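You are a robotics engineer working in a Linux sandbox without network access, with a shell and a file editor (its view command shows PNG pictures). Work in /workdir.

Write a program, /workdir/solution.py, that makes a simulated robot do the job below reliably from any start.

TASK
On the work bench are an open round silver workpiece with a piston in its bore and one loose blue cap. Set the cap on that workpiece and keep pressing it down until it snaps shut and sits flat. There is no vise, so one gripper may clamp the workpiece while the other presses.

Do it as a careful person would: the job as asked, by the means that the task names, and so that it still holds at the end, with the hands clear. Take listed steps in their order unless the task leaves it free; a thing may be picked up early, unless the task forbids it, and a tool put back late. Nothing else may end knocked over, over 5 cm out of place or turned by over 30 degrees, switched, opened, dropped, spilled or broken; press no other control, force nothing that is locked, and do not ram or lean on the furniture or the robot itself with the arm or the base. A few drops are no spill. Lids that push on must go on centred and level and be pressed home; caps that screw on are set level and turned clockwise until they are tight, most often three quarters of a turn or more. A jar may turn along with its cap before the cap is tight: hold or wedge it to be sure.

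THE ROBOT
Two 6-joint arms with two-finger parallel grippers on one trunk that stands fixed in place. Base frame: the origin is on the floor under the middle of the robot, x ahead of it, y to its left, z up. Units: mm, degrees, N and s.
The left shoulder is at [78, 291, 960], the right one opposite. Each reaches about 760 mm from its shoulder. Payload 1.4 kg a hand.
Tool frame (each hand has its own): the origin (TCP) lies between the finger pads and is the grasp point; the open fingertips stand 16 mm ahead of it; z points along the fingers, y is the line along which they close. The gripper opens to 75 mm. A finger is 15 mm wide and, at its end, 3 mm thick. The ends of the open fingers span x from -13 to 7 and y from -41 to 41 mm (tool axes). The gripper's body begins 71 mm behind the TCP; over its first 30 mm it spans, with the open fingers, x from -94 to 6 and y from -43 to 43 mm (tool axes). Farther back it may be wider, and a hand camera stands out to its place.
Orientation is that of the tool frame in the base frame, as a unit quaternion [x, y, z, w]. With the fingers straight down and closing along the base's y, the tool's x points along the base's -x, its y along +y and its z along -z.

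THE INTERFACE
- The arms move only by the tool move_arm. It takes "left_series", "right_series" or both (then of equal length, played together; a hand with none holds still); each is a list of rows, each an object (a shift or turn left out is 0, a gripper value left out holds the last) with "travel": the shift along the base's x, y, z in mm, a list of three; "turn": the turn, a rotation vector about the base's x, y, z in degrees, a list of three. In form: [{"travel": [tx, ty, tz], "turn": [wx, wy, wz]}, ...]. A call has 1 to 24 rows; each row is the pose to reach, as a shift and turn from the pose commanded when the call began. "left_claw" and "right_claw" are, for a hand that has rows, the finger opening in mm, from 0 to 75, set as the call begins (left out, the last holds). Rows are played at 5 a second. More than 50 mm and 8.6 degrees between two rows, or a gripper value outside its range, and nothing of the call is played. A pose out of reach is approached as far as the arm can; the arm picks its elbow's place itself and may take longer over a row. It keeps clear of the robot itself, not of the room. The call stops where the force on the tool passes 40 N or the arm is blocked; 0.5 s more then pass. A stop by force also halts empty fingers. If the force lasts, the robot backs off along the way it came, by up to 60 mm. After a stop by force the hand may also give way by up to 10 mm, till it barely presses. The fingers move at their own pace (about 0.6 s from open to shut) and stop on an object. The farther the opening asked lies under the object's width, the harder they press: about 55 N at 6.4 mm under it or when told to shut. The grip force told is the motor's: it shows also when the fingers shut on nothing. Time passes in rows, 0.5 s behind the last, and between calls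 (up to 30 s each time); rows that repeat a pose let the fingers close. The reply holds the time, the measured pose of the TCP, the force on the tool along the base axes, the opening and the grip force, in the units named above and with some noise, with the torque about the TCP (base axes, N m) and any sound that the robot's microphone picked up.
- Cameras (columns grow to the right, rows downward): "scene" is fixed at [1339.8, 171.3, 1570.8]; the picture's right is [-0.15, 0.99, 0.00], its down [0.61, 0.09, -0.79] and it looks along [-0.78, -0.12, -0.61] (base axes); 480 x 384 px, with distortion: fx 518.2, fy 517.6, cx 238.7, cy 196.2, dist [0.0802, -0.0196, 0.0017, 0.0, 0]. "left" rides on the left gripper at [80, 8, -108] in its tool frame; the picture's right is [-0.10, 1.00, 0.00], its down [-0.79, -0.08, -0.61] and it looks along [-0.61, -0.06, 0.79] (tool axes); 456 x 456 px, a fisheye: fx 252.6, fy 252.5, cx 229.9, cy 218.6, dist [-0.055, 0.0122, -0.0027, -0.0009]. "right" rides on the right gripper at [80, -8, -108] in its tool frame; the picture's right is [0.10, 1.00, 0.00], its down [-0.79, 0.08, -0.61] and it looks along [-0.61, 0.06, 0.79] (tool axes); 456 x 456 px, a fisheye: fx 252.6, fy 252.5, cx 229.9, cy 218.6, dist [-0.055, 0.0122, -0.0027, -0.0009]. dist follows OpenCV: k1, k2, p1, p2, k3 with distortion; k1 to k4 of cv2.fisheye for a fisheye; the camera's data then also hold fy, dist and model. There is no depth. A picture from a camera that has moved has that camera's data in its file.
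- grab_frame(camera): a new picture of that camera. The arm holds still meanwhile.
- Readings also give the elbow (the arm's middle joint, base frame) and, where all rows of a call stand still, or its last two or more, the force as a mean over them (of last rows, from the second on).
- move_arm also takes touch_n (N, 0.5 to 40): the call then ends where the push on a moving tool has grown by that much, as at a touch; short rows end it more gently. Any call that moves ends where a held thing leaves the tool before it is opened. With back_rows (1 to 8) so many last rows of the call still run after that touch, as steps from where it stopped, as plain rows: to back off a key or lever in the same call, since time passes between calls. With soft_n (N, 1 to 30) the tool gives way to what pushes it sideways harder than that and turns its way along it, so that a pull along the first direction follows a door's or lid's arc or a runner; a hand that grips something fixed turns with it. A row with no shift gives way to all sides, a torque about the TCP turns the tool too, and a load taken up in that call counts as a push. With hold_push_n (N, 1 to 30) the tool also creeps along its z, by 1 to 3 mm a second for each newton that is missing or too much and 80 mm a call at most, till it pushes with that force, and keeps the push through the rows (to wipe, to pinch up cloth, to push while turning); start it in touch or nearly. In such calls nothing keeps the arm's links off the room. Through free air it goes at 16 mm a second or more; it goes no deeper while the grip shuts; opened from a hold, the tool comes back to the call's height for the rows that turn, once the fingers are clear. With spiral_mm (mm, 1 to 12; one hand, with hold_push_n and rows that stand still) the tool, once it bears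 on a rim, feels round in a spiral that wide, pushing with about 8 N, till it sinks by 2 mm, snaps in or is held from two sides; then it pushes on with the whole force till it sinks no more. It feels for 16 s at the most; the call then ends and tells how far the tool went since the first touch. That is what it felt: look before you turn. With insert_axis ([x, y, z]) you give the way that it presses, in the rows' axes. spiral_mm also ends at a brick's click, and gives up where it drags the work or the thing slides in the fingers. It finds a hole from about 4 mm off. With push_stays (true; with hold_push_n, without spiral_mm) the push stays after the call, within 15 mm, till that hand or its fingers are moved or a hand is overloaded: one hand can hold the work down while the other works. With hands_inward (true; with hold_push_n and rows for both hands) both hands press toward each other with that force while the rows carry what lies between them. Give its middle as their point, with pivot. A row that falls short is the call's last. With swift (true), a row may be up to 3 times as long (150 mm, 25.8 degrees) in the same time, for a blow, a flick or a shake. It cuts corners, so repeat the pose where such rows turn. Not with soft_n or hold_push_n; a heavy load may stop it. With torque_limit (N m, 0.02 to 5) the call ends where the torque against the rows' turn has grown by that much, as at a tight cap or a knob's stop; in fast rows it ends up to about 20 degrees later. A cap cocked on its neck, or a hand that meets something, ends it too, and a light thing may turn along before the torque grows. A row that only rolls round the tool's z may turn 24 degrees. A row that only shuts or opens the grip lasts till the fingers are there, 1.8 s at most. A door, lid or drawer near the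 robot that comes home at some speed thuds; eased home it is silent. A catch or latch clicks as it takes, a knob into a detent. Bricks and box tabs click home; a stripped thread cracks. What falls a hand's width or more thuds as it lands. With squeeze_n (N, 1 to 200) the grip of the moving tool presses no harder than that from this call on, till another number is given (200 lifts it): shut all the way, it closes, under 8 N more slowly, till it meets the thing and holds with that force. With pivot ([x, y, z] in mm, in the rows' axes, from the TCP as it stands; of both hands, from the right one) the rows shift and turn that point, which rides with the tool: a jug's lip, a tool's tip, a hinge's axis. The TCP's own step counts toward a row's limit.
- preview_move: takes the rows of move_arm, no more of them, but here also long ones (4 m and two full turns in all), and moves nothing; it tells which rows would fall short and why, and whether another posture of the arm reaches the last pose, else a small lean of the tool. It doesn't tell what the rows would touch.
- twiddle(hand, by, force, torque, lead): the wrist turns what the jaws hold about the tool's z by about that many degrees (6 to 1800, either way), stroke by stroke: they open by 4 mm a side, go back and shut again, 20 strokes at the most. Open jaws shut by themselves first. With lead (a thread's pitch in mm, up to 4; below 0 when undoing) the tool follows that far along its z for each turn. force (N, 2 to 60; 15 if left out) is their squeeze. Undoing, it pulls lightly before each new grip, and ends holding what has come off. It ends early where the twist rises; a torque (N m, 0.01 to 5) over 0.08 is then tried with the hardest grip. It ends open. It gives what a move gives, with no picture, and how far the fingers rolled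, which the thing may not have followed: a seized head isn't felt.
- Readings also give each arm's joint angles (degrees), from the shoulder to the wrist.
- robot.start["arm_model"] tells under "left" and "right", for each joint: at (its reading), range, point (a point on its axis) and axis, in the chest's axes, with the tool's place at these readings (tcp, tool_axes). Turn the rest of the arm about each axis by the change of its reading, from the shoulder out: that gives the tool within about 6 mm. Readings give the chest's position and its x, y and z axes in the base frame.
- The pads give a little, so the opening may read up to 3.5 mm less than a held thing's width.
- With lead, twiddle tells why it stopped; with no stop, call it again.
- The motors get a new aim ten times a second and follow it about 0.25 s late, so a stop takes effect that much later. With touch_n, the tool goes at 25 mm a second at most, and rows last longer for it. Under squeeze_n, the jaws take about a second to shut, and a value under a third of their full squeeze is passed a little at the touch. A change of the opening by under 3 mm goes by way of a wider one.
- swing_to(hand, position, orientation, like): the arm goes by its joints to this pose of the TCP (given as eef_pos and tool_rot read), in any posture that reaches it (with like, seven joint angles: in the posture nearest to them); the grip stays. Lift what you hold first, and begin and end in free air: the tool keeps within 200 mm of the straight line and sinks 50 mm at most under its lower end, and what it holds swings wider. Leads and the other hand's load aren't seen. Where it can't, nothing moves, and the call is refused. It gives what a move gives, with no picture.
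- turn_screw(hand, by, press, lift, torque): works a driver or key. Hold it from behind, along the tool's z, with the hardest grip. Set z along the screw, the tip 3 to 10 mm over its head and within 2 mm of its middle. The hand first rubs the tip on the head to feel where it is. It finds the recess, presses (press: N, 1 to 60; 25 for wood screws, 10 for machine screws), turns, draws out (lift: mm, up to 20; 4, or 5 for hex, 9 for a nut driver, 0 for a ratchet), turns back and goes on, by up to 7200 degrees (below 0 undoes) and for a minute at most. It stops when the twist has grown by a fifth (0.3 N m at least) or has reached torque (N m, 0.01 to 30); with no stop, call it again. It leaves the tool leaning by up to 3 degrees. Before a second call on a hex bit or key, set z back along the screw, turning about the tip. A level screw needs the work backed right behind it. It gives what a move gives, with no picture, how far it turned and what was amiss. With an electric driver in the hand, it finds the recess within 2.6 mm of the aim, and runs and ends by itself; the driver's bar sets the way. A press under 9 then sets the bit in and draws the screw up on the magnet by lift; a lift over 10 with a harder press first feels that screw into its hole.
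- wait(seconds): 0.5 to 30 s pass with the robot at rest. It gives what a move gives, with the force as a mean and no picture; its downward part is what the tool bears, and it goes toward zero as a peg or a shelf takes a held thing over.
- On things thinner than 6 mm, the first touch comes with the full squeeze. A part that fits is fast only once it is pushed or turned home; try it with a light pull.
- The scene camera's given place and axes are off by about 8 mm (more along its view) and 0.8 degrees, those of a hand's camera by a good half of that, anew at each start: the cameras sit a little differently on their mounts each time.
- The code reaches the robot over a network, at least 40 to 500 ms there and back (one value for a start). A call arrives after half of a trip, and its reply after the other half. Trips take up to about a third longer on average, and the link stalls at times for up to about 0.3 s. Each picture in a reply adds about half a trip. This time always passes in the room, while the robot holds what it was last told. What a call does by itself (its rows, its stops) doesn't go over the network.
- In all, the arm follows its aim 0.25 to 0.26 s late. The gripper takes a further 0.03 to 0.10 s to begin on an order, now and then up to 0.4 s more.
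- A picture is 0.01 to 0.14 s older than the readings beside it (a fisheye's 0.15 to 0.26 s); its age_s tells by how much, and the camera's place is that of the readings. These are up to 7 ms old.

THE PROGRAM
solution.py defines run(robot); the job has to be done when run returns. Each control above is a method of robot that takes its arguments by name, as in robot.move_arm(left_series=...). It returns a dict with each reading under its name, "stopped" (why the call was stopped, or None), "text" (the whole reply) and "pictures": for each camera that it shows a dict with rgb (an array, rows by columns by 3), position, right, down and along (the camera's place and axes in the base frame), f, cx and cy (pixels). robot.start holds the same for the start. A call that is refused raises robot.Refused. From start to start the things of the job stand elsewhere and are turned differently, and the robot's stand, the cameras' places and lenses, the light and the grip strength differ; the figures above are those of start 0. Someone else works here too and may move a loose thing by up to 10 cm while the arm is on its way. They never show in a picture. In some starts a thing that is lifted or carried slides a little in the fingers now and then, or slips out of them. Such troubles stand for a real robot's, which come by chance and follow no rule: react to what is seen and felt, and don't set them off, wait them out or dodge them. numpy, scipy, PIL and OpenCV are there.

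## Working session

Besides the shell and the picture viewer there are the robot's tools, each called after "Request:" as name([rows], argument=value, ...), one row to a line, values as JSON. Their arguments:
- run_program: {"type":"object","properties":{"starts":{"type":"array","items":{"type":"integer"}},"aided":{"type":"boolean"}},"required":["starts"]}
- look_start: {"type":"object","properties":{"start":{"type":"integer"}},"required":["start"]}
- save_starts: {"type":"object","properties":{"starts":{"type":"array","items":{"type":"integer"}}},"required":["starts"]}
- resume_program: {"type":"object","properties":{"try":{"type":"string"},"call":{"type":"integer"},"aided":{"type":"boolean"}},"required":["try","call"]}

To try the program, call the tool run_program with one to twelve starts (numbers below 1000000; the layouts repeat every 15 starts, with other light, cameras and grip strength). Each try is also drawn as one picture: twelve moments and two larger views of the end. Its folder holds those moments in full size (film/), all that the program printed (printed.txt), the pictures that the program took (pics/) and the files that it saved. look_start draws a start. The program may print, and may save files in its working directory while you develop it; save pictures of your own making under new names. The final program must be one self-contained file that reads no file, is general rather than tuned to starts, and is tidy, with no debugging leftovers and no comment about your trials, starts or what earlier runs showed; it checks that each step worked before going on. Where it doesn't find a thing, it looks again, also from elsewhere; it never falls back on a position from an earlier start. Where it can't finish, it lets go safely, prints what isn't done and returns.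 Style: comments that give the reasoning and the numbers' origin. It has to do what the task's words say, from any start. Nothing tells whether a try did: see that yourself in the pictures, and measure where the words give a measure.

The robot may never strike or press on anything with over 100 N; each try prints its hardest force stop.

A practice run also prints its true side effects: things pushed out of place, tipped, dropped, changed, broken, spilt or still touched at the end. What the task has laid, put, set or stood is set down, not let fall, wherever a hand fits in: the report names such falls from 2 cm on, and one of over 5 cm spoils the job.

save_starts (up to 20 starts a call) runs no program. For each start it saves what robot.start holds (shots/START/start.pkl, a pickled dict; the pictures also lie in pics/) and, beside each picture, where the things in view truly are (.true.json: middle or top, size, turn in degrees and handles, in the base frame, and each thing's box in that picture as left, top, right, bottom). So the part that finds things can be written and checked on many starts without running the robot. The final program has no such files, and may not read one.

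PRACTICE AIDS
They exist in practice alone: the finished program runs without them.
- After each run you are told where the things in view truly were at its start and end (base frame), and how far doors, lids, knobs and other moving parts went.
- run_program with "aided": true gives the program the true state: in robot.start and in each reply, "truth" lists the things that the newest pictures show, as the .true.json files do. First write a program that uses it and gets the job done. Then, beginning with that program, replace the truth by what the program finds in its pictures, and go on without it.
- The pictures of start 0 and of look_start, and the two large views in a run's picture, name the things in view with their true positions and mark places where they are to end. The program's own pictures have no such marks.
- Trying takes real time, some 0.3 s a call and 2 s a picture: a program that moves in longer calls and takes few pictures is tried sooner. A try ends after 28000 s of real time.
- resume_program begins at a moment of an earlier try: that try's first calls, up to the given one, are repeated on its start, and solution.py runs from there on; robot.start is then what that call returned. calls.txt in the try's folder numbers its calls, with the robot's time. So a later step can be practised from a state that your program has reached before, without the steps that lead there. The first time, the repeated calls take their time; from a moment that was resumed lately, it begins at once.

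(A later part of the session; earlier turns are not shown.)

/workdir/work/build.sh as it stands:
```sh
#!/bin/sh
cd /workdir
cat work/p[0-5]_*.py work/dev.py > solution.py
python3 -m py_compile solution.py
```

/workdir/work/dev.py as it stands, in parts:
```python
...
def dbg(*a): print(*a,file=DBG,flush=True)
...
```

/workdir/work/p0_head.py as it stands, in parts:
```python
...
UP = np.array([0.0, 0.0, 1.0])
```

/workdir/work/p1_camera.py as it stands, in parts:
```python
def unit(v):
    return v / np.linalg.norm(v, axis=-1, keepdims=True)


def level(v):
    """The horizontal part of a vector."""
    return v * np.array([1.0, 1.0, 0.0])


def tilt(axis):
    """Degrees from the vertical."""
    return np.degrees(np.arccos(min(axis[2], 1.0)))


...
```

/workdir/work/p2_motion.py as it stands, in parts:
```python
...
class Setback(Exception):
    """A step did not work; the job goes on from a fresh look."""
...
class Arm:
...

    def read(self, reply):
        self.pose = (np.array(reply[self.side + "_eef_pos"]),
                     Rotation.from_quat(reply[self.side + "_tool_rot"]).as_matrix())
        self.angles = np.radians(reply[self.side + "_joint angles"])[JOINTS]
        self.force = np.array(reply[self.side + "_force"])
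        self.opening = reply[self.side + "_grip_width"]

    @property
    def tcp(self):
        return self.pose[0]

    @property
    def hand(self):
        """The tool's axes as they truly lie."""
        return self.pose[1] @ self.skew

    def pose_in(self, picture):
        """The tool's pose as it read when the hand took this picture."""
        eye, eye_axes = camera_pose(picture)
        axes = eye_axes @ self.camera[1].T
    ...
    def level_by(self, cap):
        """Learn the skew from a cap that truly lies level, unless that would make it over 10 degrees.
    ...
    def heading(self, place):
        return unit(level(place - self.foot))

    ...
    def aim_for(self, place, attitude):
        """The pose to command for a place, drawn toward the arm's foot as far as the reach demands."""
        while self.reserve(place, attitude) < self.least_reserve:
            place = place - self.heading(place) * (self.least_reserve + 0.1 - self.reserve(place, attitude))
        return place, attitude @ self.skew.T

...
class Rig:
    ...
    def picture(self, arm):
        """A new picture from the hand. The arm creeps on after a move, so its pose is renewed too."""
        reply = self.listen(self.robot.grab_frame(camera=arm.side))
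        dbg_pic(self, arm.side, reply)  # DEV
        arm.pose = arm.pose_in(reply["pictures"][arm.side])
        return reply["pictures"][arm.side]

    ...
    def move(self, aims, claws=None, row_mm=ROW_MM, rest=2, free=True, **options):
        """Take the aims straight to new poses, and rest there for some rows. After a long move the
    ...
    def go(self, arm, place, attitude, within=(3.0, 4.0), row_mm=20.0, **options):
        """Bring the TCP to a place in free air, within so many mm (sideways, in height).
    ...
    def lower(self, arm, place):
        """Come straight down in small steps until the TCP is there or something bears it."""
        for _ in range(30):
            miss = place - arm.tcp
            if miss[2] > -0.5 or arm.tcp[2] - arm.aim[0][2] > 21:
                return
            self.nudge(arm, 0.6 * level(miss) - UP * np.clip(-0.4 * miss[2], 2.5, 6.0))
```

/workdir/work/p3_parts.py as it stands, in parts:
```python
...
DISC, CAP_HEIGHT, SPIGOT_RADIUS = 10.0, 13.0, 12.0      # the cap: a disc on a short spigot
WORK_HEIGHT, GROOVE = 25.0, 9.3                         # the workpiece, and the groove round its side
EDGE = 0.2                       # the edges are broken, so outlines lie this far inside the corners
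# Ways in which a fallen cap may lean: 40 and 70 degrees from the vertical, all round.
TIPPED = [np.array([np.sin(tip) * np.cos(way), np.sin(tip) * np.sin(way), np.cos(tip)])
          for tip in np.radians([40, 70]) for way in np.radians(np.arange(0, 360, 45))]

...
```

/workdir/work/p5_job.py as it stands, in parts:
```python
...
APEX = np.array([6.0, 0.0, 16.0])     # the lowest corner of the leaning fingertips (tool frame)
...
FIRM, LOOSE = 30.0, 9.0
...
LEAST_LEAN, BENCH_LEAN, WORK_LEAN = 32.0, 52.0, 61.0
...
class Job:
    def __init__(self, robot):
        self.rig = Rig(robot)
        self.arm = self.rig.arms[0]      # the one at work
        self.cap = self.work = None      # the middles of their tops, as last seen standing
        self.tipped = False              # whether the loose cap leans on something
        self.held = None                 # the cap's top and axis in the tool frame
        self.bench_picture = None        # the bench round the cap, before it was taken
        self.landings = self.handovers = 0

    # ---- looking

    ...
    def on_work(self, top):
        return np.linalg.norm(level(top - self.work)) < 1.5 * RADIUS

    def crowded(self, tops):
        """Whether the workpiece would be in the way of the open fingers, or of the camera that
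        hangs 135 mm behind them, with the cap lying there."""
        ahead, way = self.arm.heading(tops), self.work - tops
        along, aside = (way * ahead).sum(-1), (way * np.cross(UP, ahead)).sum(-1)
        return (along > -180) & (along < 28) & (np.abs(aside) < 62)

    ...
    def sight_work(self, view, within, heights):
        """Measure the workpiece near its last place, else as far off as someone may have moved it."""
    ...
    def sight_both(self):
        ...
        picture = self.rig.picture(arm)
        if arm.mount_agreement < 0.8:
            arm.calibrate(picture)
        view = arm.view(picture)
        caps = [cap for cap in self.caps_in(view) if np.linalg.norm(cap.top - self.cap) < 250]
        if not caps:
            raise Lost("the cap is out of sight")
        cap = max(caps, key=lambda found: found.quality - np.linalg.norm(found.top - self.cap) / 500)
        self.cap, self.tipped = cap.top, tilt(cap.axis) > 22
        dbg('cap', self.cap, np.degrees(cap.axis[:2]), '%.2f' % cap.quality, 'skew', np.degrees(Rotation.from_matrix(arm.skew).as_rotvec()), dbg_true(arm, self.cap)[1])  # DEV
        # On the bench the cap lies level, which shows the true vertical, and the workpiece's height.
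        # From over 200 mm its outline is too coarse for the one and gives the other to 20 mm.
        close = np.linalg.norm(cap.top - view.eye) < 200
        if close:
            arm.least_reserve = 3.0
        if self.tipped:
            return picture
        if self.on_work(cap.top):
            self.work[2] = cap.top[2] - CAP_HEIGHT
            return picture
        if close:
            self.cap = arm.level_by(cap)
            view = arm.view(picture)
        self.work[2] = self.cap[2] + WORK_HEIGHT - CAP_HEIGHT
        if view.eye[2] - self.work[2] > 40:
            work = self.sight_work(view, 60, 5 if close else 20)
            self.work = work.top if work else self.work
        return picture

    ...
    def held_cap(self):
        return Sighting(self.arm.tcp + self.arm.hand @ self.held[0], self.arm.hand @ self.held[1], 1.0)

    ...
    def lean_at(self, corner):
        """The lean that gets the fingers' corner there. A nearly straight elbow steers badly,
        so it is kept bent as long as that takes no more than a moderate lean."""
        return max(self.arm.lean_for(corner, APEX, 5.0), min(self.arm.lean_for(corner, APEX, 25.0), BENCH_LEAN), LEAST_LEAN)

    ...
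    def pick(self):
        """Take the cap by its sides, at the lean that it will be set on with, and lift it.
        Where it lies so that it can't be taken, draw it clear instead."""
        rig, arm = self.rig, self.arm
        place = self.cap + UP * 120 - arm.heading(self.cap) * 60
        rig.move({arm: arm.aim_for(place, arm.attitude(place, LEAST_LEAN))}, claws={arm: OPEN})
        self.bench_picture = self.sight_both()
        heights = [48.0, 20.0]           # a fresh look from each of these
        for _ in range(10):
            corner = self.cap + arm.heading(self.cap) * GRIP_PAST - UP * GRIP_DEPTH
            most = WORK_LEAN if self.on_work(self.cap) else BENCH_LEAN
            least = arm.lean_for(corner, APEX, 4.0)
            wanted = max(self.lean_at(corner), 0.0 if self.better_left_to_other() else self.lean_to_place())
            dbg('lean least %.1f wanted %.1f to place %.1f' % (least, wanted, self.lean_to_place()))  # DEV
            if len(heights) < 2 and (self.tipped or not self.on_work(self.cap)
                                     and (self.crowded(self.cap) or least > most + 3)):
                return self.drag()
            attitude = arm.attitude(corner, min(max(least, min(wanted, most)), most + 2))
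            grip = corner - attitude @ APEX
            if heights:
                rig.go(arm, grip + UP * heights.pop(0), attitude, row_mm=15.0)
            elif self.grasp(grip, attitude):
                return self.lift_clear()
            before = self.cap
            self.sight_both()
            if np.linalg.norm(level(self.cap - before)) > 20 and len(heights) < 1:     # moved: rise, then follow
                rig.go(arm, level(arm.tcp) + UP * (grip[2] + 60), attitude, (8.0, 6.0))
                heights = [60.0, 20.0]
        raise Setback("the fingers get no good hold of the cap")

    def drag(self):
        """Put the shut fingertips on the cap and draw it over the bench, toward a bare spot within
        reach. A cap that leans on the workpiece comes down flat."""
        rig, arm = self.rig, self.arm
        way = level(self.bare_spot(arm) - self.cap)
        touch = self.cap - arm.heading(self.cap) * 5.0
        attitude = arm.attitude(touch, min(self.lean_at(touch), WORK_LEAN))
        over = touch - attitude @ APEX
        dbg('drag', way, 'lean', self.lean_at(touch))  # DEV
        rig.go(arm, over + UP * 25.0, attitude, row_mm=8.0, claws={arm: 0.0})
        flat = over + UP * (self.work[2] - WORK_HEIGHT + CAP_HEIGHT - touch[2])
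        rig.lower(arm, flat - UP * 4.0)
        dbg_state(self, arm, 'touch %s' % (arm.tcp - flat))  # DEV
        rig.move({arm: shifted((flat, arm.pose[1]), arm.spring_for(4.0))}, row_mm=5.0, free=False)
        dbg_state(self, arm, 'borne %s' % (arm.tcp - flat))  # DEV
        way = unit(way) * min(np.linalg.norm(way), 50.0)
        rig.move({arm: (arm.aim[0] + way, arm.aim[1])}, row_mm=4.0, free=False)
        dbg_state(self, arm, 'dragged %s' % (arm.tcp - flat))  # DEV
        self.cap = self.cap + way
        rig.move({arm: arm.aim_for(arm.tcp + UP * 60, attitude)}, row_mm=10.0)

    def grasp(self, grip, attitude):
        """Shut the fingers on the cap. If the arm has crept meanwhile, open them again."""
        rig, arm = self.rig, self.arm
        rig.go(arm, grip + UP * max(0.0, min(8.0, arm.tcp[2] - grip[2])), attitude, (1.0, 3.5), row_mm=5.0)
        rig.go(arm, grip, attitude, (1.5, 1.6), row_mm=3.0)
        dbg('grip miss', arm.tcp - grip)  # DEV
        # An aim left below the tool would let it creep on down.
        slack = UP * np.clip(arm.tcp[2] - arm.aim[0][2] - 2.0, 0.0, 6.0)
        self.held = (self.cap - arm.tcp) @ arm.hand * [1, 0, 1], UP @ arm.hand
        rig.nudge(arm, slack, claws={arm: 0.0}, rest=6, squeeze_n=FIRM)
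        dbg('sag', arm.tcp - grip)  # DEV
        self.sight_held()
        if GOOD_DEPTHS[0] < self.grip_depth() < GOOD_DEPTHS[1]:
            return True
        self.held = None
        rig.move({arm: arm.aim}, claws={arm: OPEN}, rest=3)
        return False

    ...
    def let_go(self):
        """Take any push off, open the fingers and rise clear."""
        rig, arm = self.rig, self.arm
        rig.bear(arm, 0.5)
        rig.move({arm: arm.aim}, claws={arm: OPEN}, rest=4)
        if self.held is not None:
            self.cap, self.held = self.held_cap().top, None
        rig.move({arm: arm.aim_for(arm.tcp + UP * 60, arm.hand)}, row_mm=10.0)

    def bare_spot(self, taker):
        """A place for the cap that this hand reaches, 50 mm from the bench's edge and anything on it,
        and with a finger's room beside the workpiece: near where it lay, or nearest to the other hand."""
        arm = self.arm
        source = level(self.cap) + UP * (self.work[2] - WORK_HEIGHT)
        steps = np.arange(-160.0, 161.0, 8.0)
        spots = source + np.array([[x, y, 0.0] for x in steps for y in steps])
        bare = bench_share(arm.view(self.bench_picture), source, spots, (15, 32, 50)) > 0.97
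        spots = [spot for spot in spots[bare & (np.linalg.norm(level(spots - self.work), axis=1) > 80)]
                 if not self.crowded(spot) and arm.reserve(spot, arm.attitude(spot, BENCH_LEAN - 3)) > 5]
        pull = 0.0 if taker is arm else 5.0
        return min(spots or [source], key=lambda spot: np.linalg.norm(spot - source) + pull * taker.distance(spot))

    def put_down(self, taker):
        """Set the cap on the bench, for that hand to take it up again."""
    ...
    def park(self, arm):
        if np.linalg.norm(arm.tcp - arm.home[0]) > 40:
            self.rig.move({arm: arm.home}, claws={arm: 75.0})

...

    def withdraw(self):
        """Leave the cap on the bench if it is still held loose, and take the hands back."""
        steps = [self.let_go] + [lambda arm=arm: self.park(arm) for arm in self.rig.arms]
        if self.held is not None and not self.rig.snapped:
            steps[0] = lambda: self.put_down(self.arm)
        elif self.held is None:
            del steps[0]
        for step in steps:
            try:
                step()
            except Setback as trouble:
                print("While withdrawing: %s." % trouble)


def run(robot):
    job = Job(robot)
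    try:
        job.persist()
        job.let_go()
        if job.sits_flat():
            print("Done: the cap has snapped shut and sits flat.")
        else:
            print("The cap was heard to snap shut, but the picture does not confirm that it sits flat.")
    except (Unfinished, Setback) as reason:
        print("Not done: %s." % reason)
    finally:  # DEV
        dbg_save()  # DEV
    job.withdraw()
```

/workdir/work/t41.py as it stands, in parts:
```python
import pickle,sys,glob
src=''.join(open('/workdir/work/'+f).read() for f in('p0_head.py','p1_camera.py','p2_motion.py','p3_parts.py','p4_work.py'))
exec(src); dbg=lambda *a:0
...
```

```bash
cd /workdir/work && cp p5_job.py p5_old.txt && python3 - <<'E'
s=open('p5_job.py').read()
a=s.index("    def drag(self):"); b=s.index("    def grasp(self, grip")
s=s[:a]+'''    def shove(self, corner, way):
        """Bring the corner of the shut fingertips down to a point, or onto what is there, and push on."""
        rig, arm = self.rig, self.arm
        attitude = arm.attitude(corner, min(self.lean_at(corner + way), WORK_LEAN))
        place = corner - attitude @ APEX
        rig.move({arm: arm.aim}, claws={arm: 0.0}, rest=3, squeeze_n=FIRM)
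        rig.go(arm, level(place) + UP * arm.tcp[2], attitude, (6.0, 8.0), row_mm=10.0)
        rig.go(arm, place + UP * 25.0, attitude, (2.0, 4.0), row_mm=8.0)
        rig.lower(arm, place)
        dbg('shove from', arm.tcp - place, 'way', way)  # DEV
        rig.move({arm: (arm.aim[0] + way, arm.aim[1])}, row_mm=3.0, free=False)
        dbg('shove to', arm.tcp - place)  # DEV
        rig.move({arm: arm.aim_for(arm.tcp + UP * 60, attitude)}, row_mm=10.0)

    def make_room(self):
        """Hook the fingertips into the bore and draw the workpiece 35 mm aside, well inside the 50 mm
        that it may move. A cap that leans on it then comes down flat."""
        aside = np.cross(UP, self.arm.heading(self.cap))
        aside *= np.sign(aside @ (self.work - self.cap))
        self.room_made = True
        # The gap between the piston's pin and the bore's wall lies 7 mm out and is 5 mm deep.
        self.shove(self.work + aside * 7.0 - UP * 8.0, aside * 39.0)
        self.work = self.work + aside * 35.0

    def topple(self):
        """Tip a cap that stands on its edge over onto its spigot."""
        face = unit(level(self.cap_axis))
        self.shove(self.cap + face * 15.0 + UP * 12.0, -face * 40.0)

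'''+s[b:]
s=s.replace('''            if len(heights) < 2 and (self.tipped or not self.on_work(self.cap)
                                     and (self.crowded(self.cap) or least > most + 3)):
                return self.drag()
''','''            if len(heights) < 2:
                if not self.room_made and (self.tipped or self.crowded(arm, self.cap) and not self.on_work(self.cap)):
                    return self.make_room()
                if self.tipped:
                    return self.topple()
                if least > most + 5:
                    raise Setback("the cap lies out of reach")
''')
s=s.replace('''        Where it lies so that it can't be taken, draw it clear instead."""''','''        If it has fallen so that it can't be taken, mend that instead."""''')
s=s.replace('''    def crowded(self, tops):''','''    @property
    def tipped(self):
        return tilt(self.cap_axis) > 22

    def crowded(self, arm, tops):''').replace("ahead, way = self.arm.heading(tops), self.work - tops","ahead, way = arm.heading(tops), self.work - tops")
s=s.replace("if not self.crowded(spot) and arm.reserve","if not (self.crowded(arm, spot) or self.crowded(taker, spot)) and arm.reserve")
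s=s.replace("        self.tipped = False              # whether the loose cap leans on something\n","        self.cap_axis = UP\n")
s=s.replace("        self.landings = self.handovers = 0\n","        self.landings = self.handovers = 0\n        self.room_made = False\n")
s=s.replace("self.cap, self.tipped = cap.top, tilt(cap.axis) > 22","self.cap, self.cap_axis = cap.top, cap.axis")
s=s.replace('''        if self.tipped:
            return picture
        if self.on_work(cap.top):
            self.work[2] = cap.top[2] - CAP_HEIGHT
            return picture
        if close:
            self.cap = arm.level_by(cap)
            view = arm.view(picture)
        self.work[2] = self.cap[2] + WORK_HEIGHT - CAP_HEIGHT
        if view.eye[2] - self.work[2] > 40:
            work = self.sight_work(view, 60, 5 if close else 20)
''','''        if not self.tipped:
            if self.on_work(cap.top):
                self.work[2] = cap.top[2] - CAP_HEIGHT
                return picture
            if close:
                self.cap = arm.level_by(cap)
                view = arm.view(picture)
            self.work[2] = self.cap[2] + WORK_HEIGHT - CAP_HEIGHT
        if view.eye[2] - self.work[2] > 40:
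            work = self.sight_work(view, 60, 5 if close and not self.tipped else 20)
''')
open('p5_job.py','w').write(s)
E
cat x8.py; echo ------; cat x9.py; cat show.sh; ls /workdir/runs | tail -15
```

```text
# practice harness: let the cap fall once, somewhere on its way onto the workpiece
_swing = Rig.swing
def swing_and_drop(self, arm, place):
    if getattr(self, 'dropped', False): return _swing(self, arm, place)
    self.dropped = True
    rng = np.random.default_rng(int(abs(self.robot.start['left_eef_pos'][0]) * 10) + SEED)
    off = rng.uniform(*DROP_RANGE)
    way = level(arm.tcp - place); side = np.cross(UP, arm.heading(place))
    _swing(self, arm, place + side * np.sign(way @ side) * off)
    dbg('DROP at', off, level(arm.tcp - place))
    self.move({arm: arm.aim}, claws={arm: 50.0}, rest=3); self.move({arm: arm.aim}, claws={arm: 0.0}, rest=3)
    raise Setback('dropped')
Rig.swing = swing_and_drop
------

# practice harness: let the cap fall once, somewhere on its way onto the workpiece, and see how it lands
_swing = Rig.swing
_init = Job.__init__
def init(self, robot): _init(self, robot); self.rig.job = self
Job.__init__ = init
def swing_and_drop(self, arm, place):
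    job = self.job
    rng = np.random.default_rng(int(abs(self.robot.start['left_eef_pos'][0]) * 10) + SEED)
    off = rng.uniform(*DROP_RANGE)
    self.go(arm, arm.tcp + UP * (HEIGHT - job.off_work()[2]), arm.hand, (4.0, 1.5), row_mm=3.0)
    way = level(arm.tcp - place); side = np.cross(UP, arm.heading(place))
    _swing(self, arm, place + side * np.sign(way @ side) * off)
    keep = arm.pose; self.picture(arm); print('before', dbg_true(arm, place)[1])
    self.move({arm: arm.aim}, claws={arm: 50.0}, rest=6)
    self.move({arm: (arm.aim[0] + UP * 40, arm.aim[1])})
    self.picture(arm); print('after ', dbg_true(arm, place)[1])
    raise Unfinished('test')
Rig.swing = swing_and_drop
Job.withdraw = lambda self: None
#!/bin/sh
# show.sh RUNPREFIX [pattern]
for d in /workdir/runs/$1*; do echo "== $(basename $d)"; grep -v '^  t' $d/dbg.txt | grep -E "${2:-.}" | cut -c1-170 | head -${3:-60}; tail -4 $d/printed.txt | cut -c1-200; done
044_start53
044_start54
044_start55
045_start12
045_start13
045_start14
045_start17
045_start2
045_start3
045_start4
045_start5
045_start6
045_start7
045_start8
045_start9
```

```bash
cd /workdir/work && sh build.sh && (echo "SEED=0; DROP_RANGE=(24,46)"; cat x8.py) >> ../solution.py && python3 -m py_compile ../solution.py
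```

```text
(no output)
```

Request:
run_program(starts=[2,3,4,5,6,7,8,9], aided=true)

```text
start 2: the program ran to its end; ended at 649 s after 429 calls; force stops 0; side effects: capped silver/cap tipped; picture: runs/046_start2/film.png
truly, at the start (base frame, mm): capped workpiece middle [564.0, 0.0, 797.0], turned -90.0 degrees; cap middle [610.0, -130.0, 791.0], turned -90.0 degrees; fitted piston middle [564.0, 0.0, 800.0], turned -170.0 degrees
truly, at the end (base frame, mm): capped workpiece middle [562.0, -2.0, 797.0], turned -90.0 degrees; cap middle [586.0, -182.0, 791.0], turned 126.0 degrees; fitted piston middle [562.0, -2.0, 800.0], turned -170.0 degrees
truly, parts that move: kitchen scale tare button slides from 0 (shut) to 2 (open) mm: -0 at the start, -0 to -0 on the way, -0 at the end; left press button slides from 0 (shut) to 4 (open) mm: -0 at the start, -0 to -0 on the way, -0 at the end; measure button slides from 0 (shut) to 4 (open) mm: -0 at the start, -0 to -0 on the way, -0 at the end
Not done: the cap has missed the bore.

start 3: the program ran to its end; ended at 693 s after 355 calls; force stops 0; side effects: capped silver/cap tipped; picture: runs/046_start3/film.png
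truly, at the start (base frame, mm): capped workpiece middle [573.0, 50.0, 797.0], turned -90.0 degrees; fitted piston middle [573.0, 50.0, 800.0], turned -170.0 degrees; cap middle [610.0, -80.0, 791.0], turned -90.0 degrees
truly, at the end (base frame, mm): capped workpiece middle [575.0, 85.0, 797.0], turned -77.0 degrees; cap middle [558.0, -88.0, 791.0], turned 43.0 degrees; fitted piston middle [575.0, 85.0, 800.0], turned -156.0 degrees
truly, parts that move: kitchen scale tare button slides from 0 (shut) to 2 (open) mm: -0 at the start, -0 to -0 on the way, -0 at the end
Not done: the cap has missed the bore.

start 4: the program ran to its end; ended at 222 s after 127 calls; force stops 0; side effects: none; picture: runs/046_start4/film.png
truly, at the start (base frame, mm): capped workpiece middle [556.0, 50.0, 797.0], turned -90.0 degrees; fitted piston middle [556.0, 50.0, 800.0], turned -170.0 degrees; cap middle [610.0, -80.0, 791.0], turned -90.0 degrees
truly, at the end (base frame, mm): capped workpiece middle [566.0, 82.0, 797.0], turned -81.0 degrees; cap middle [566.0, 82.0, 813.0], turned -79.0 degrees
truly, parts that move: kitchen scale tare button slides from 0 (shut) to 2 (open) mm: -0 at the start, -0 to -0 on the way, -0 at the end
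Done: the cap has snapped shut and sits flat.

start 5: the program ran to its end; ended at 243 s after 119 calls; force stops 0; side effects: none; picture: runs/046_start5/film.png
truly, at the start (base frame, mm): capped workpiece middle [672.0, 0.0, 797.0], turned -90.0 degrees; cap middle [660.0, -130.0, 791.0], turned -90.0 degrees; fitted piston middle [672.0, 0.0, 800.0], turned -170.0 degrees
truly, at the end (base frame, mm): capped workpiece middle [655.0, 28.0, 797.0], turned -91.0 degrees; cap middle [655.0, 28.0, 813.0], turned -87.0 degrees
Done: the cap has snapped shut and sits flat.

start 6: the program ran to its end; ended at 239 s after 113 calls; force stops 0; side effects: none; picture: runs/046_start6/film.png
truly, at the start (base frame, mm): capped workpiece middle [566.0, 50.0, 797.0], turned -90.0 degrees; fitted piston middle [566.0, 50.0, 800.0], turned -170.0 degrees; cap middle [610.0, -80.0, 791.0], turned -90.0 degrees
truly, at the end (base frame, mm): capped workpiece middle [567.0, 53.0, 797.0], turned -90.0 degrees; cap middle [567.0, 53.0, 813.0], turned -86.0 degrees
truly, parts that move: kitchen scale tare button slides from 0 (shut) to 2 (open) mm: -0 at the start, -0 to -0 on the way, -0 at the end
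Done: the cap has snapped shut and sits flat.

start 7: the program ran to its end; ended at 316 s after 163 calls; force stops 0; side effects: none; picture: runs/046_start7/film.png
truly, at the start (base frame, mm): capped workpiece middle [621.0, 50.0, 797.0], turned -90.0 degrees; fitted piston middle [621.0, 50.0, 800.0], turned -170.0 degrees; cap middle [660.0, -80.0, 791.0], turned -90.0 degrees
truly, at the end (base frame, mm): capped workpiece middle [600.0, 78.0, 797.0], turned -103.0 degrees; cap middle [600.0, 78.0, 813.0], turned -51.0 degrees
truly, parts that move: kitchen scale tare button slides from 0 (shut) to 2 (open) mm: -0 at the start, -0 to -0 on the way, -0 at the end
Done: the cap has snapped shut and sits flat.

start 8: the program ran to its end; ended at 251 s after 107 calls; force stops 0; side effects: capped silver/cap tipped; capped silver/cap on the floor; picture: runs/046_start8/film.png
truly, at the start (base frame, mm): capped workpiece middle [603.0, 50.0, 797.0], turned -90.0 degrees; fitted piston middle [603.0, 50.0, 800.0], turned -170.0 degrees; cap middle [660.0, -80.0, 791.0], turned -90.0 degrees
truly, at the end (base frame, mm): capped workpiece middle [618.0, 77.0, 797.0], turned -80.0 degrees; fitted piston middle [618.0, 77.0, 800.0], turned -159.0 degrees
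truly, parts that move: kitchen scale tare button slides from 0 (shut) to 2 (open) mm: -0 at the start, -0 to -0 on the way, -0 at the end
Not done: the cap is nowhere to be seen.

start 9: the program ran to its end; ended at 379 s after 209 calls; force stops 0; side effects: capped silver was pushed out of place; capped silver was dropped, not set down; picture: runs/046_start9/film.png
truly, at the start (base frame, mm): capped workpiece middle [617.0, 0.0, 797.0], turned -90.0 degrees; fitted piston middle [617.0, 0.0, 800.0], turned -170.0 degrees; cap middle [660.0, -130.0, 791.0], turned -90.0 degrees
truly, at the end (base frame, mm): capped workpiece middle [484.0, -17.0, 12.0], turned -114.0 degrees; cap middle [613.0, -13.0, 791.0], turned -74.0 degrees
truly, parts that move: kitchen scale tare button slides from 0 (shut) to 2 (open) mm: -0 at the start, -0 to -0 on the way, -0 at the end
Not done: the right hand is held up.
```

```bash
cd /workdir/work && sh show.sh 046_start9 . 70; sh show.sh 046_start8 . 50
```

```text
== 046_start9
[pic 0] mount right [-0.8 -5.2  2.6] 0.98
[pic 1] mount left [-2.5  2.6  0.3] 0.98
survey [ 683.7 -115.7  786.9] [(array([618.1,   9.5, 810.1]), 0.71), (array([611.5,   8. , 798.4]), 0.59)]
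[pic 2] cap [ 677.9 -123.8  795.6] [11.3  2.7] 0.98 skew [0. 0. 0.] TRUE [   5.7 -136.8  -25. ] tilt 0 W [617.   0.]
work [616.5   2.4 811.2] 0.70 
lean least 37.5 wanted 42.5 to place 42.0
[pic 3] cap [ 665.4 -131.1  801.6] [-1.   0.3] 1.00 skew [0. 0. 0.] TRUE [   6.5 -136.8  -25. ] tilt 0 W [617.   0.]
work [612.4  -5.1 815.4] 0.77 
lean least 33.5 wanted 40.0 to place 40.0
[pic 4] cap [ 664.5 -131.2  802.6] [-0.1 -0.3] 1.00 skew [-0.4  0.9  0.4] TRUE [   6.4 -136.8  -25. ] tilt 0 W [617.   0.]
work [613.8  -3.1 815.1] 0.74 
lean least 33.5 wanted 40.0 to place 40.0
grip miss [-1.1 -0.8 -0.3]
sag [-0.2  0.2  1.6]
[pic 5] held [ 5.7  0.1 12.5] [ 0.  -0.2] 1.00 depth 2.9
[pic 6] cap [ 665.2 -130.9  801.8] [-0.5 -0.1] 1.00 skew [-0.3  1.   0.3] TRUE [   6.2 -137.7  -25. ] tilt 0 W [617.   0.]
lean least 33.0 wanted 39.5 to place 39.5
grip miss [ 1.2  0.1 -0.4]
sag [-1.  -1.  -1.4]
[pic 7] held [2.9 0.1 9.5] [-0.2  0.4] 1.00 depth 7.0
[pic 8] held [2.7 0.1 9.8] [0.8 0.7] 0.95 depth 6.9
work [619.3   6.9 813.7] 0.73 
DROP at 38.22851142685668 [ -1.5 -43.    0. ]
!! setback dropped
[pic 9] !! setback the cap is not in the fingers
[pic 10] cap [622.6 -25.8 805. ] [  5.  -50.9] 0.97 skew [-0.3  1.5  0.3] TRUE [-13.1 -27.  -12. ] tilt 64 W [617.   0.]
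work [618.8   8.5 809. ] 0.77 
lean least 33.0 wanted 42.0 to place 42.0
[pic 11] cap [621.6 -31.5 811. ] [  4.9 -51.1] 0.91 skew [-0.3  1.5  0.3] TRUE [-12.9 -27.1 -12. ] tilt 64 W [617.   0.]
work [622.3   8.5 811.5] 0.79 
lean least 32.0 wanted 42.5 to place 42.5
shove from [ 7.6  4.8 12.4] way [-16.8  35.2   0. ]
shove to [-19.4  32.8  -2.8]
[pic 12] cap [622.5 -26.4 806.6] [  4.5 -49. ] 0.92 skew [-0.3  1.5  0.3] TRUE [-13.6 -27.9 -12. ] tilt 60 W [617.   2.]
work [615.8   7.2 813.6] 0.82 
lean least 33.0 wanted 41.0 to place 41.0
[pic 13] cap [620.8 -31.6 808.9] [  5.1 -49.1] 0.91 skew [-0.3  1.5  0.3] TRUE [-13.4 -28.  -12. ] tilt 60 W [617.   2.]
work [619.7   6.4 810.4] 0.86 
lean least 32.0 wanted 42.0 to place 42.0
shove from [0.9 0.1 0.4] way [-4.1 39.8 -0. ]
shove to [-0.7 35.2  2. ]
[pic 14] cap [627.3 -15.7 801.2] [  3.2 -25.4] 0.81 skew [-0.3  1.5  0.3] TRUE [-15.2 -32.6 -15. ] tilt 41 W [615.  13.]
work [615.4  17.8 812.3] 0.85 
lean least 34.5 wanted 42.5 to place 42.5
[pic 15] cap [620.3 -23.2 809.3] [  4.9 -36.9] 0.91 skew [-0.3  1.5  0.3] TRUE [-15.1 -32.7 -15. ] tilt 41 W [615.  13.]
work [618.7  19.6 813.1] 0.87 
lean least 32.5 wanted 43.0 to place 43.0
shove from [ 0.5 -0.  -0.1] way [-5.3 39.6 -0. ]
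shove to [-3.1 36.1  1.1]
[pic 16] cap [617.8  -4.5 797.4] [-55.6   4.3] 0.91 skew [-0.3  1.5  0.3] TRUE [-16.  -34.5 -16. ] tilt 40 W [613.  24.]
work [613.6  29.  811.9] 0.83 
lean least 33.5 wanted 43.5 to place 43.5
[pic 17] cap [619.4 -12.7 809.6] [  6.1 -35.6] 0.90 skew [-0.3  1.5  0.3] TRUE [-15.6 -34.7 -16. ] tilt 40 W [613.  24.]
work [615.1  28.9 814.8] 0.87 
lean least 33.5 wanted 43.5 to place 43.5
shove from [0.7 0.3 0. ] way [-6.8 39.4 -0. ]
shove to [-7.  37.2 -5.1]
[pic 18] cap [623.1  -2.7 796.1] [12.   5.9] 1.00 skew [-0.3  1.5  0.3] TRUE [-19.2 -38.5 -25. ] tilt 0 W [612.  30.]
work [609.   32.4 815.3] 0.79 
lean least 35.0 wanted 43.0 to place 43.0
[pic 19] cap [615.9  -9.  802.1] [-0.1 -0. ] 0.98 skew [-0.3  1.5  0.3] TRUE [-19.1 -38.6 -25. ] tilt 0 W [612.  30.]
work [614.9  37.  813.6] 0.83 
lean least 33.0 wanted 44.5 to place 44.5
[pic 20] cap [616.5  -9.4 803.8] [-0.6 -0. ] 1.00 skew [-0.3  1.6  0.3] TRUE [-17.7 -38.2 -25. ] tilt 0 W [611.  29.]
lean least 32.5 wanted 44.0 to place 44.0
!! setback the right hand is held up
[pic 21] cap [622.   -0.9 795.9] [12.2  6.1] 0.99 skew [-0.5  2.2  0.5] TRUE [-14.8 -38.5 -25. ] tilt 0 W [608.  28.]
work [605.9  34.  812.5] 0.81 
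lean least 34.5 wanted 41.5 to place 41.5
[pic 22] cap [615.6  -8.7 802.6] [ 0.5 -0. ] 0.98 skew [-0.5  2.2  0.5] TRUE [-14.6 -38.6 -25. ] tilt 0 W [608.  28.]
Not done: the right hand is held up.
== 046_start8
[pic 0] mount right [ 1.5 -7.   3.2] 0.98
[pic 1] mount left [ 1.9 -1.  -5.9] 0.97
survey [679.2 -68.6 781.5] [(array([605.1,  58.5, 801.9]), 0.75), (array([604.9,  43. , 815.3]), 0.74)]
[pic 2] cap [675.4 -71.9 790. ] [11.8  3.1] 1.00 skew [0. 0. 0.] TRUE [   8.2 -141.7  -25. ] tilt 0 W [603.  50.]
work [603.7  57.5 804.7] 0.69 
lean least 41.0 wanted 46.0 to place 46.0
[pic 3] cap [665.9 -80.9 797. ] [-0.7 -0.2] 0.99 skew [0. 0. 0.] TRUE [   9.4 -141.6  -25. ] tilt 0 W [603.  50.]
work [602.3  46.9 810.5] 0.80 
lean least 37.5 wanted 44.0 to place 44.0
[pic 4] cap [666.2 -82.3 797.8] [-0.3 -0.3] 1.00 skew [-0.   0.8  0. ] TRUE [   9.7 -141.6  -25. ] tilt 0 W [603.  50.]
lean least 37.0 wanted 43.5 to place 43.5
grip miss [-1.3 -0.6 -1.1]
sag [-1.1 -0.1  1.2]
[pic 5] held [ 3.8 -0.1 12.4] [0.  0.2] 0.97 depth 4.1
[pic 6] cap [666.4 -81.  797.9] [-0.7 -0.3] 1.00 skew [ 0.1  1.2 -0.1] TRUE [   8.2 -142.2  -25. ] tilt 0 W [603.  50.]
lean least 36.5 wanted 43.0 to place 43.0
grip miss [-0.4  0.   1.6]
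sag [-0.2  0.1  0.5]
[pic 7] held [ 4.8 -0.1 10.1] [0.6 0.1] 0.99 depth 5.2
[pic 8] held [ 4.4 -0.3 10.4] [1.5 0.5] 1.00 depth 5.1
work [603.7  49.7 810.3] 0.69 
DROP at 40.29934826447404 [  8.3 -44.2   0. ]
!! setback dropped
[pic 9] !! setback the cap is not in the fingers
[pic 10] cap [585.1  33.7 803.5] [28.8 37.6] 0.98 skew [0. 0. 0.] TRUE [-26.7 -24.7 -11. ] tilt 90 W [603.  50.]
work [608.8  41.2 813.9] 0.86 
lean least 26.0 wanted 36.0 to place 36.0
[pic 11] cap [578.3  41.8 811.5] [19. 45.] 1.00 skew [0. 0. 0.] TRUE [-26.9 -24.6 -11. ] tilt 90 W [603.  50.]
work [608.1  44.5 813.8] 0.81 
lean least 24.0 wanted 35.5 to place 35.5
shove from [ 2.7 -1.1  4.4] way [17.4 34.9 -0. ]
shove to [15.1 30.2  4. ]
[pic 12] cap [582.1  33.7 808.2] [22.9 43.6] 1.00 skew [0. 0. 0.] TRUE [-27.7 -55.7 -11. ] tilt 90 W [618.  77.]
work [622.   68.  815.9] 0.71 
lean least 25.5 wanted 36.5 to place 36.5
[pic 13] cap [577.   39.1 811.3] [20.  45.5] 0.95 skew [0. 0. 0.] TRUE [-28.  -55.6 -11. ] tilt 90 W [618.  77.]
work [629.2  68.5 810.9] 0.79 
lean least 24.0 wanted 38.0 to place 38.0
shove from [-0.1  0.4 -3.2] way [-16.1 -36.6  -0. ]
!!  ['heard: thud, thud']
shove to [-16.7 -34.2  -6.1]
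[pic 14] !! setback the cap is out of sight
[pic 15] mount right [ 1.5 -7.   3.2] 0.98
[pic 16] mount left [ 1.9 -1.  -5.9] 0.95
[pic 17] mount right [ 1.5 -7.   3.2] 0.98
[pic 18] mount left [ 1.9 -1.  -5.9] 0.97
[pic 19] mount right [ 1.5 -7.   3.2] 0.94
[pic 20] mount left [ 1.9 -0.9 -5.6] 0.98
[pic 21] mount right [ 1.5 -7.   3.2] 0.95
[pic 22] mount left [ 1.9 -0.9 -5.8] 1.00
Not done: the cap is nowhere to be seen.
```

View /workdir/runs/046_start9/film.png

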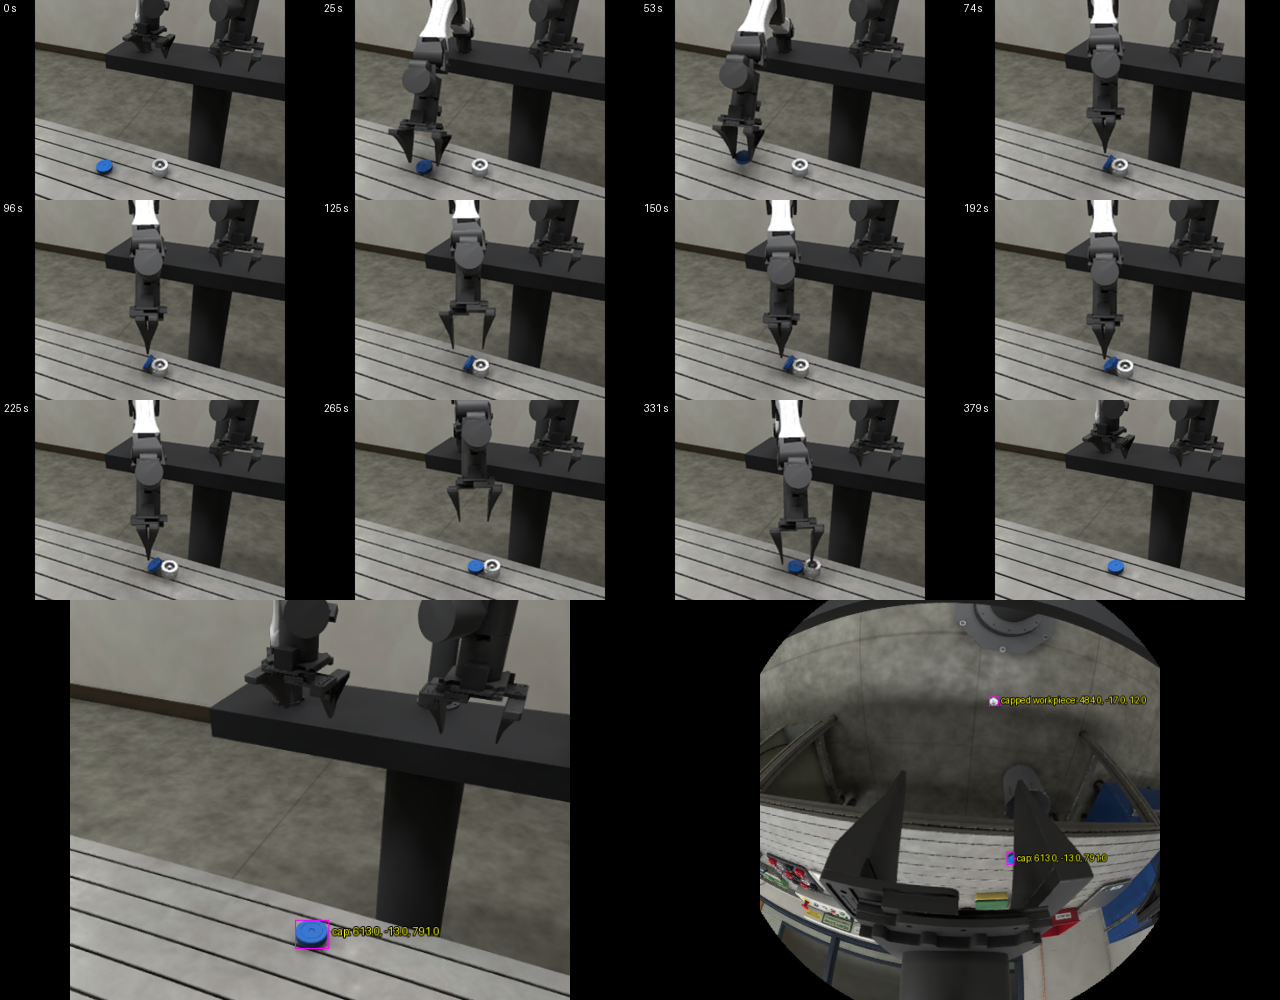

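```bash
cd /workdir/work && python3 - <<'E'
s=open('p5_job.py').read()
a=s.index("    def shove(self"); b=s.index("    def grasp(self, grip")
s=s[:a]+'''    def point_at(self, corner):
        """Bring the corner of the shut fingertips 25 mm over a point. Gives the TCP's place for the point."""
        rig, arm = self.rig, self.arm
        attitude = arm.attitude(corner, min(self.lean_at(corner), WORK_LEAN))
        place = corner - attitude @ APEX
        rig.move({arm: arm.aim}, claws={arm: 0.0}, rest=3, squeeze_n=FIRM)
        rig.go(arm, level(place) + UP * arm.tcp[2], attitude, (6.0, 8.0), row_mm=10.0)
        rig.go(arm, place + UP * 25.0, attitude, (2.0, 4.0), row_mm=8.0)
        return place

    def shove(self, corner, way):
        """Come down to a point with the shut fingertips, or onto what is there, and push along `way`."""
        rig, arm = self.rig, self.arm
        place = self.point_at(corner)
        rig.lower(arm, place)
        dbg('shove from', arm.tcp - place, 'way', way)  # DEV
        rig.move({arm: (arm.aim[0] + way, arm.aim[1])}, row_mm=3.0, free=False)
        dbg('shove to', arm.tcp - place)  # DEV
        self.rise()

    def make_room(self):
        """Hook the fingertips into the bore and draw the workpiece aside, by 35 mm in all: well inside
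        the 50 mm that it may move. A cap that leans on it then comes down flat. False if that is done."""
        arm = self.arm
        if self.roomy is None:
            aside = np.cross(UP, arm.heading(self.cap))
            self.roomy = self.work + aside * np.copysign(35.0, aside @ (self.work - self.cap))
        way = level(self.roomy - self.work)
        if not 14 < np.linalg.norm(way) < 50:
            return False
        self.point_at(self.work)
        work = self.sight_work(arm.view(self.rig.picture(arm)), 25, 6)
        self.work = work.top if work else self.work
        # The gap between the piston's pin and the bore's wall lies 7 mm out and is 5 mm deep.
        self.shove(self.work + unit(way) * 7.0 - UP * 8.0, way + unit(way) * 5.0)
        return True

    def topple(self):
        """A cap that has tumbled off the rim and stands on its edge has its spigot toward the
        workpiece. Push its upper edge that way."""
        toward = unit(level(self.cap_axis))
        toward *= np.sign(toward @ (self.work - self.cap))
        self.shove(level(self.cap - toward * 20.0) + UP * (self.work[2] + 5.0), toward * 40.0)

'''+s[b:]
s=s.replace('''                if not self.room_made and (self.tipped or self.crowded(arm, self.cap) and not self.on_work(self.cap)):
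                    return self.make_room()
''','''                if (self.tipped or self.crowded(arm, self.cap) and not self.on_work(self.cap)) and self.make_room():
                    return
''')
s=s.replace("        self.room_made = False\n","        self.roomy = None                # where the workpiece is drawn to, if it is in the way\n")
s=s.replace('''            self.cap, self.held = self.held_cap().top, None
        rig.move({arm: arm.aim_for(arm.tcp + UP * 60, arm.hand)}, row_mm=10.0)
''','''            self.cap, self.held = self.held_cap().top, None
        self.rise()

    def rise(self):
        self.rig.move({self.arm: self.arm.aim_for(self.arm.tcp + UP * 60, self.arm.hand)}, row_mm=10.0)
''')
a=s.index("    def withdraw(self):"); b=s.index("def run(robot)")
s=s[:a]+'''    def withdraw(self):
        """Leave the cap on the bench if it is still held loose. Rise clear, and take the hands back."""
        steps = [self.rise] + [lambda arm=arm: self.park(arm) for arm in self.rig.arms]
        if self.held is not None:
            steps.insert(0, self.let_go if self.rig.snapped else lambda: self.put_down(self.arm))
        for step in steps:
            try:
                step()
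            except Setback as trouble:
                print("While withdrawing: %s." % trouble)


'''+s[b:]
open('p5_job.py','w').write(s)
s=open('p3_parts.py').read()
s=s.replace("# Ways in which a fallen cap may lean: 40 and 70 degrees","# Ways in which a fallen cap may lean: 40, 65 and 90 degrees").replace("np.radians([40, 70])","np.radians([40, 65, 90])")
open('p3_parts.py','w').write(s)
E
sh build.sh; cat t42.py; sh show.sh 046_start2 'cap \[|held|setback|DROP|shove|pressed' 24;  sh show.sh 046_start3 'cap \[|held|setback|DROP|shove|pressed' 24
```

```text
from lib import *
for name,L in logs(sys.argv[1]):
    T=[]
    for i in map(int,sys.argv[2].split(',')):
        e=L[i]; v=view_of(e); t=time.time(); C=tr(e,'cap')
        for axes in ((UP,),TIPPED):
            caps=find_caps(v,axes)
            print(i,len(axes),'true',C,[(c.top-c.axis*6.5,int(tilt(c.axis)),round(float(c.quality),2)) for c in caps],'%.1fs'%(time.time()-t))
        near=[c for c in caps if np.linalg.norm(c.top-C)<100]
        T.append(tile(v,C,marks=[cmarks(v,c) for c in near],text=str(i)))
    sheet(T)
== 046_start2
[pic 2] cap [ 620.6 -123.5  805.6] [-1.4 -1.3] 0.89 skew [0. 0. 0.] TRUE [   4.9 -137.8  -25. ] tilt 0 W [564.   0.]
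[pic 3] cap [ 617.2 -124.   804.2] [-2.7 -0.9] 0.96 skew [0. 0. 0.] TRUE [   4.7 -137.8  -25. ] tilt 0 W [564.   0.]
[pic 4] cap [ 613.9 -124.7  806.1] [0.2 0.5] 1.00 skew [ 0.1  2.8 -0.1] TRUE [   4.7 -137.8  -25. ] tilt 0 W [564.   0.]
[pic 5] held [ 2.4 -0.1 13.7] [ 0.2 -0.2] 0.99 depth 3.9
[pic 6] cap [ 614.1 -124.6  805.1] [ 0.1 -0.1] 1.00 skew [-0.2  2.5  0.2] TRUE [   4.3 -138.8  -25. ] tilt 0 W [564.   0.]
[pic 7] held [ 5.5 -0.2  9.7] [ 0.3 -0. ] 1.00 depth 5.6
[pic 8] held [ 5.7 -0.2 10.4] [-1.7 -0.7] 0.99 depth 5.0
DROP at 28.314245689191203 [  6.8 -29.5   0. ]
!! setback dropped
[pic 9] !! setback the cap is not in the fingers
[pic 10] cap [610.4 -66.3 797.8] [10.6  0.6] 1.00 skew [-0.1  2.4  0.1] TRUE [  0.4 -86.  -25. ] tilt 180 W [564.   0.]
[pic 11] cap [601.2 -71.9 803.1] [-0.5 -0.4] 0.92 skew [-0.1  2.4  0.1] TRUE [  0.7 -86.  -25. ] tilt 180 W [564.   0.]
[pic 12] cap [600.8 -71.8 804.2] [0.8 0.4] 0.98 skew [ 0.  3. -0.] TRUE [  0.6 -86.  -25. ] tilt 180 W [564.   0.]
[pic 13] held [ 5.3 -0.1 11.8] [ 0.4 -0. ] 1.00 depth 3.9
[pic 14] cap [600.1 -71.7 803.9] [-0.5 -0.1] 0.98 skew [ 0.   2.1 -0. ] TRUE [ -0.7 -86.5 -25. ] tilt 180 W [564.   0.]
[pic 15] held [ 4.4 -0.1 11.1] [0.6 0.3] 0.98 depth 5.0
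[pic 16] held [ 4.3 -0.1 11.8] [2.2 0. ] 0.97 depth 4.4
[pic 17] held [ 4.2 -0.1 11.9] [-0.2 -0.5] 0.98 depth 4.4
[pic 18] held [ 4.3 -0.1 11.3] [0.9 0.3] 0.96 depth 4.8
[pic 19] held [ 4.5 -0.1 11.2] [0.9 0.6] 0.94 depth 4.9
[pic 20] held [ 4.5 -0.1 11.3] [3.2 1.6] 0.96 depth 4.7
[pic 21] held [ 4.4 -0.1 11.2] [-1.1 -0.4] 0.95 depth 4.9
[pic 22] held [ 4.4 -0.1 11.1] [-0.8 -0.3] 0.93 depth 4.9
!! setback the right hand is held up
Not done: the cap has missed the bore.
== 046_start3
[pic 2] cap [615.4 -74.9 790.5] [ 0.2 -0.9] 0.95 skew [0. 0. 0.] TRUE [ -14.5 -134.4  -25. ] tilt 0 W [573.  50.]
[pic 3] cap [613.8 -76.7 795.3] [ 0.9 -0.4] 1.00 skew [0. 0. 0.] TRUE [ -14.3 -134.4  -25. ] tilt 0 W [573.  50.]
[pic 4] cap [615.4 -79.1 795.8] [0.1 0.2] 1.00 skew [ 0.5 -0.7 -0.5] TRUE [ -13.7 -134.5  -25. ] tilt 0 W [573.  50.]
[pic 5] held [ 1.6 -0.  11. ] [-0.3 -0.3] 1.00 depth 6.7
[pic 6] held [ 1.4  0.1 11.1] [ 0.5 -0.4] 0.97 depth 6.7
DROP at 24.24284825660245 [ -6.7 -33.9   0. ]
!! setback dropped
[pic 7] !! setback the cap is not in the fingers
[pic 8] cap [583.1 -27.2 778.9] [11.2 -7. ] 1.00 skew [0. 0. 0.] TRUE [ 40.2 -58.6 -25. ] tilt 180 W [573.  50.]
[pic 9] cap [578.3 -22.4 790.5] [2.5 0.2] 0.85 skew [0. 0. 0.] TRUE [ 40.  -58.7 -25. ] tilt 180 W [573.  50.]
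shove from [ 3.2 -1.6  5. ] way [20.5 33.2 -0. ]
shove to [15.7 27.6  4.4]
[pic 10] cap [587.9 -22.9 788.2] [11.6 -7. ] 1.00 skew [-1.2 -2.   0.9] TRUE [ 41.4 -90.7 -25. ] tilt 180 W [588.  78.]
[pic 11] cap [581.3 -19.5 791.1] [ 0.7 -0.5] 0.89 skew [-1.2 -2.   0.9] TRUE [ 41.5 -90.7 -25. ] tilt 180 W [588.  78.]
[pic 12] cap [581.5 -21.1 791.4] [-0.6  0.4] 0.91 skew [-1.2 -2.9  0.9] TRUE [ 41.7 -90.6 -25. ] tilt 180 W [588.  78.]
[pic 13] held [ 2.2 -0.2 12.6] [-0.5  0.8] 0.82 depth 5.0
[pic 14] held [ 2.3 -0.1 12.5] [0.2 0.1] 0.94 depth 5.1
[pic 15] held [ 2.5 -0.1 12.4] [-0.4  0.9] 0.93 depth 5.0
[pic 16] held [ 2.6 -0.1 12.2] [ 0.5 -0. ] 0.93 depth 5.1
[pic 19] held [ 2.7 -0.  11.9] [0.3 0.5] 0.89 depth 5.3
pressed 13 False gap 2.4 tilt 0.5 [ 3.   1.7 -2.1] Fz 4.3 TRUE [2.8 1.2 0. ] tilt 180 W [589.  78.]
!! setback the cap has missed the bore
[pic 20] held [ 2.7 -0.  11.8] [0.3 0.2] 0.87 depth 5.4
[pic 21] held [ 2.4 -0.1 12.4] [0.5 0.1] 0.91 depth 5.0
Not done: the cap has missed the bore.
```

```bash
cd /workdir/work && sh build.sh && (echo "SEED=0; DROP_RANGE=(24,46)"; cat x8.py) >> ../solution.py && python3 -m py_compile ../solution.py
```

```text
(no output)
```

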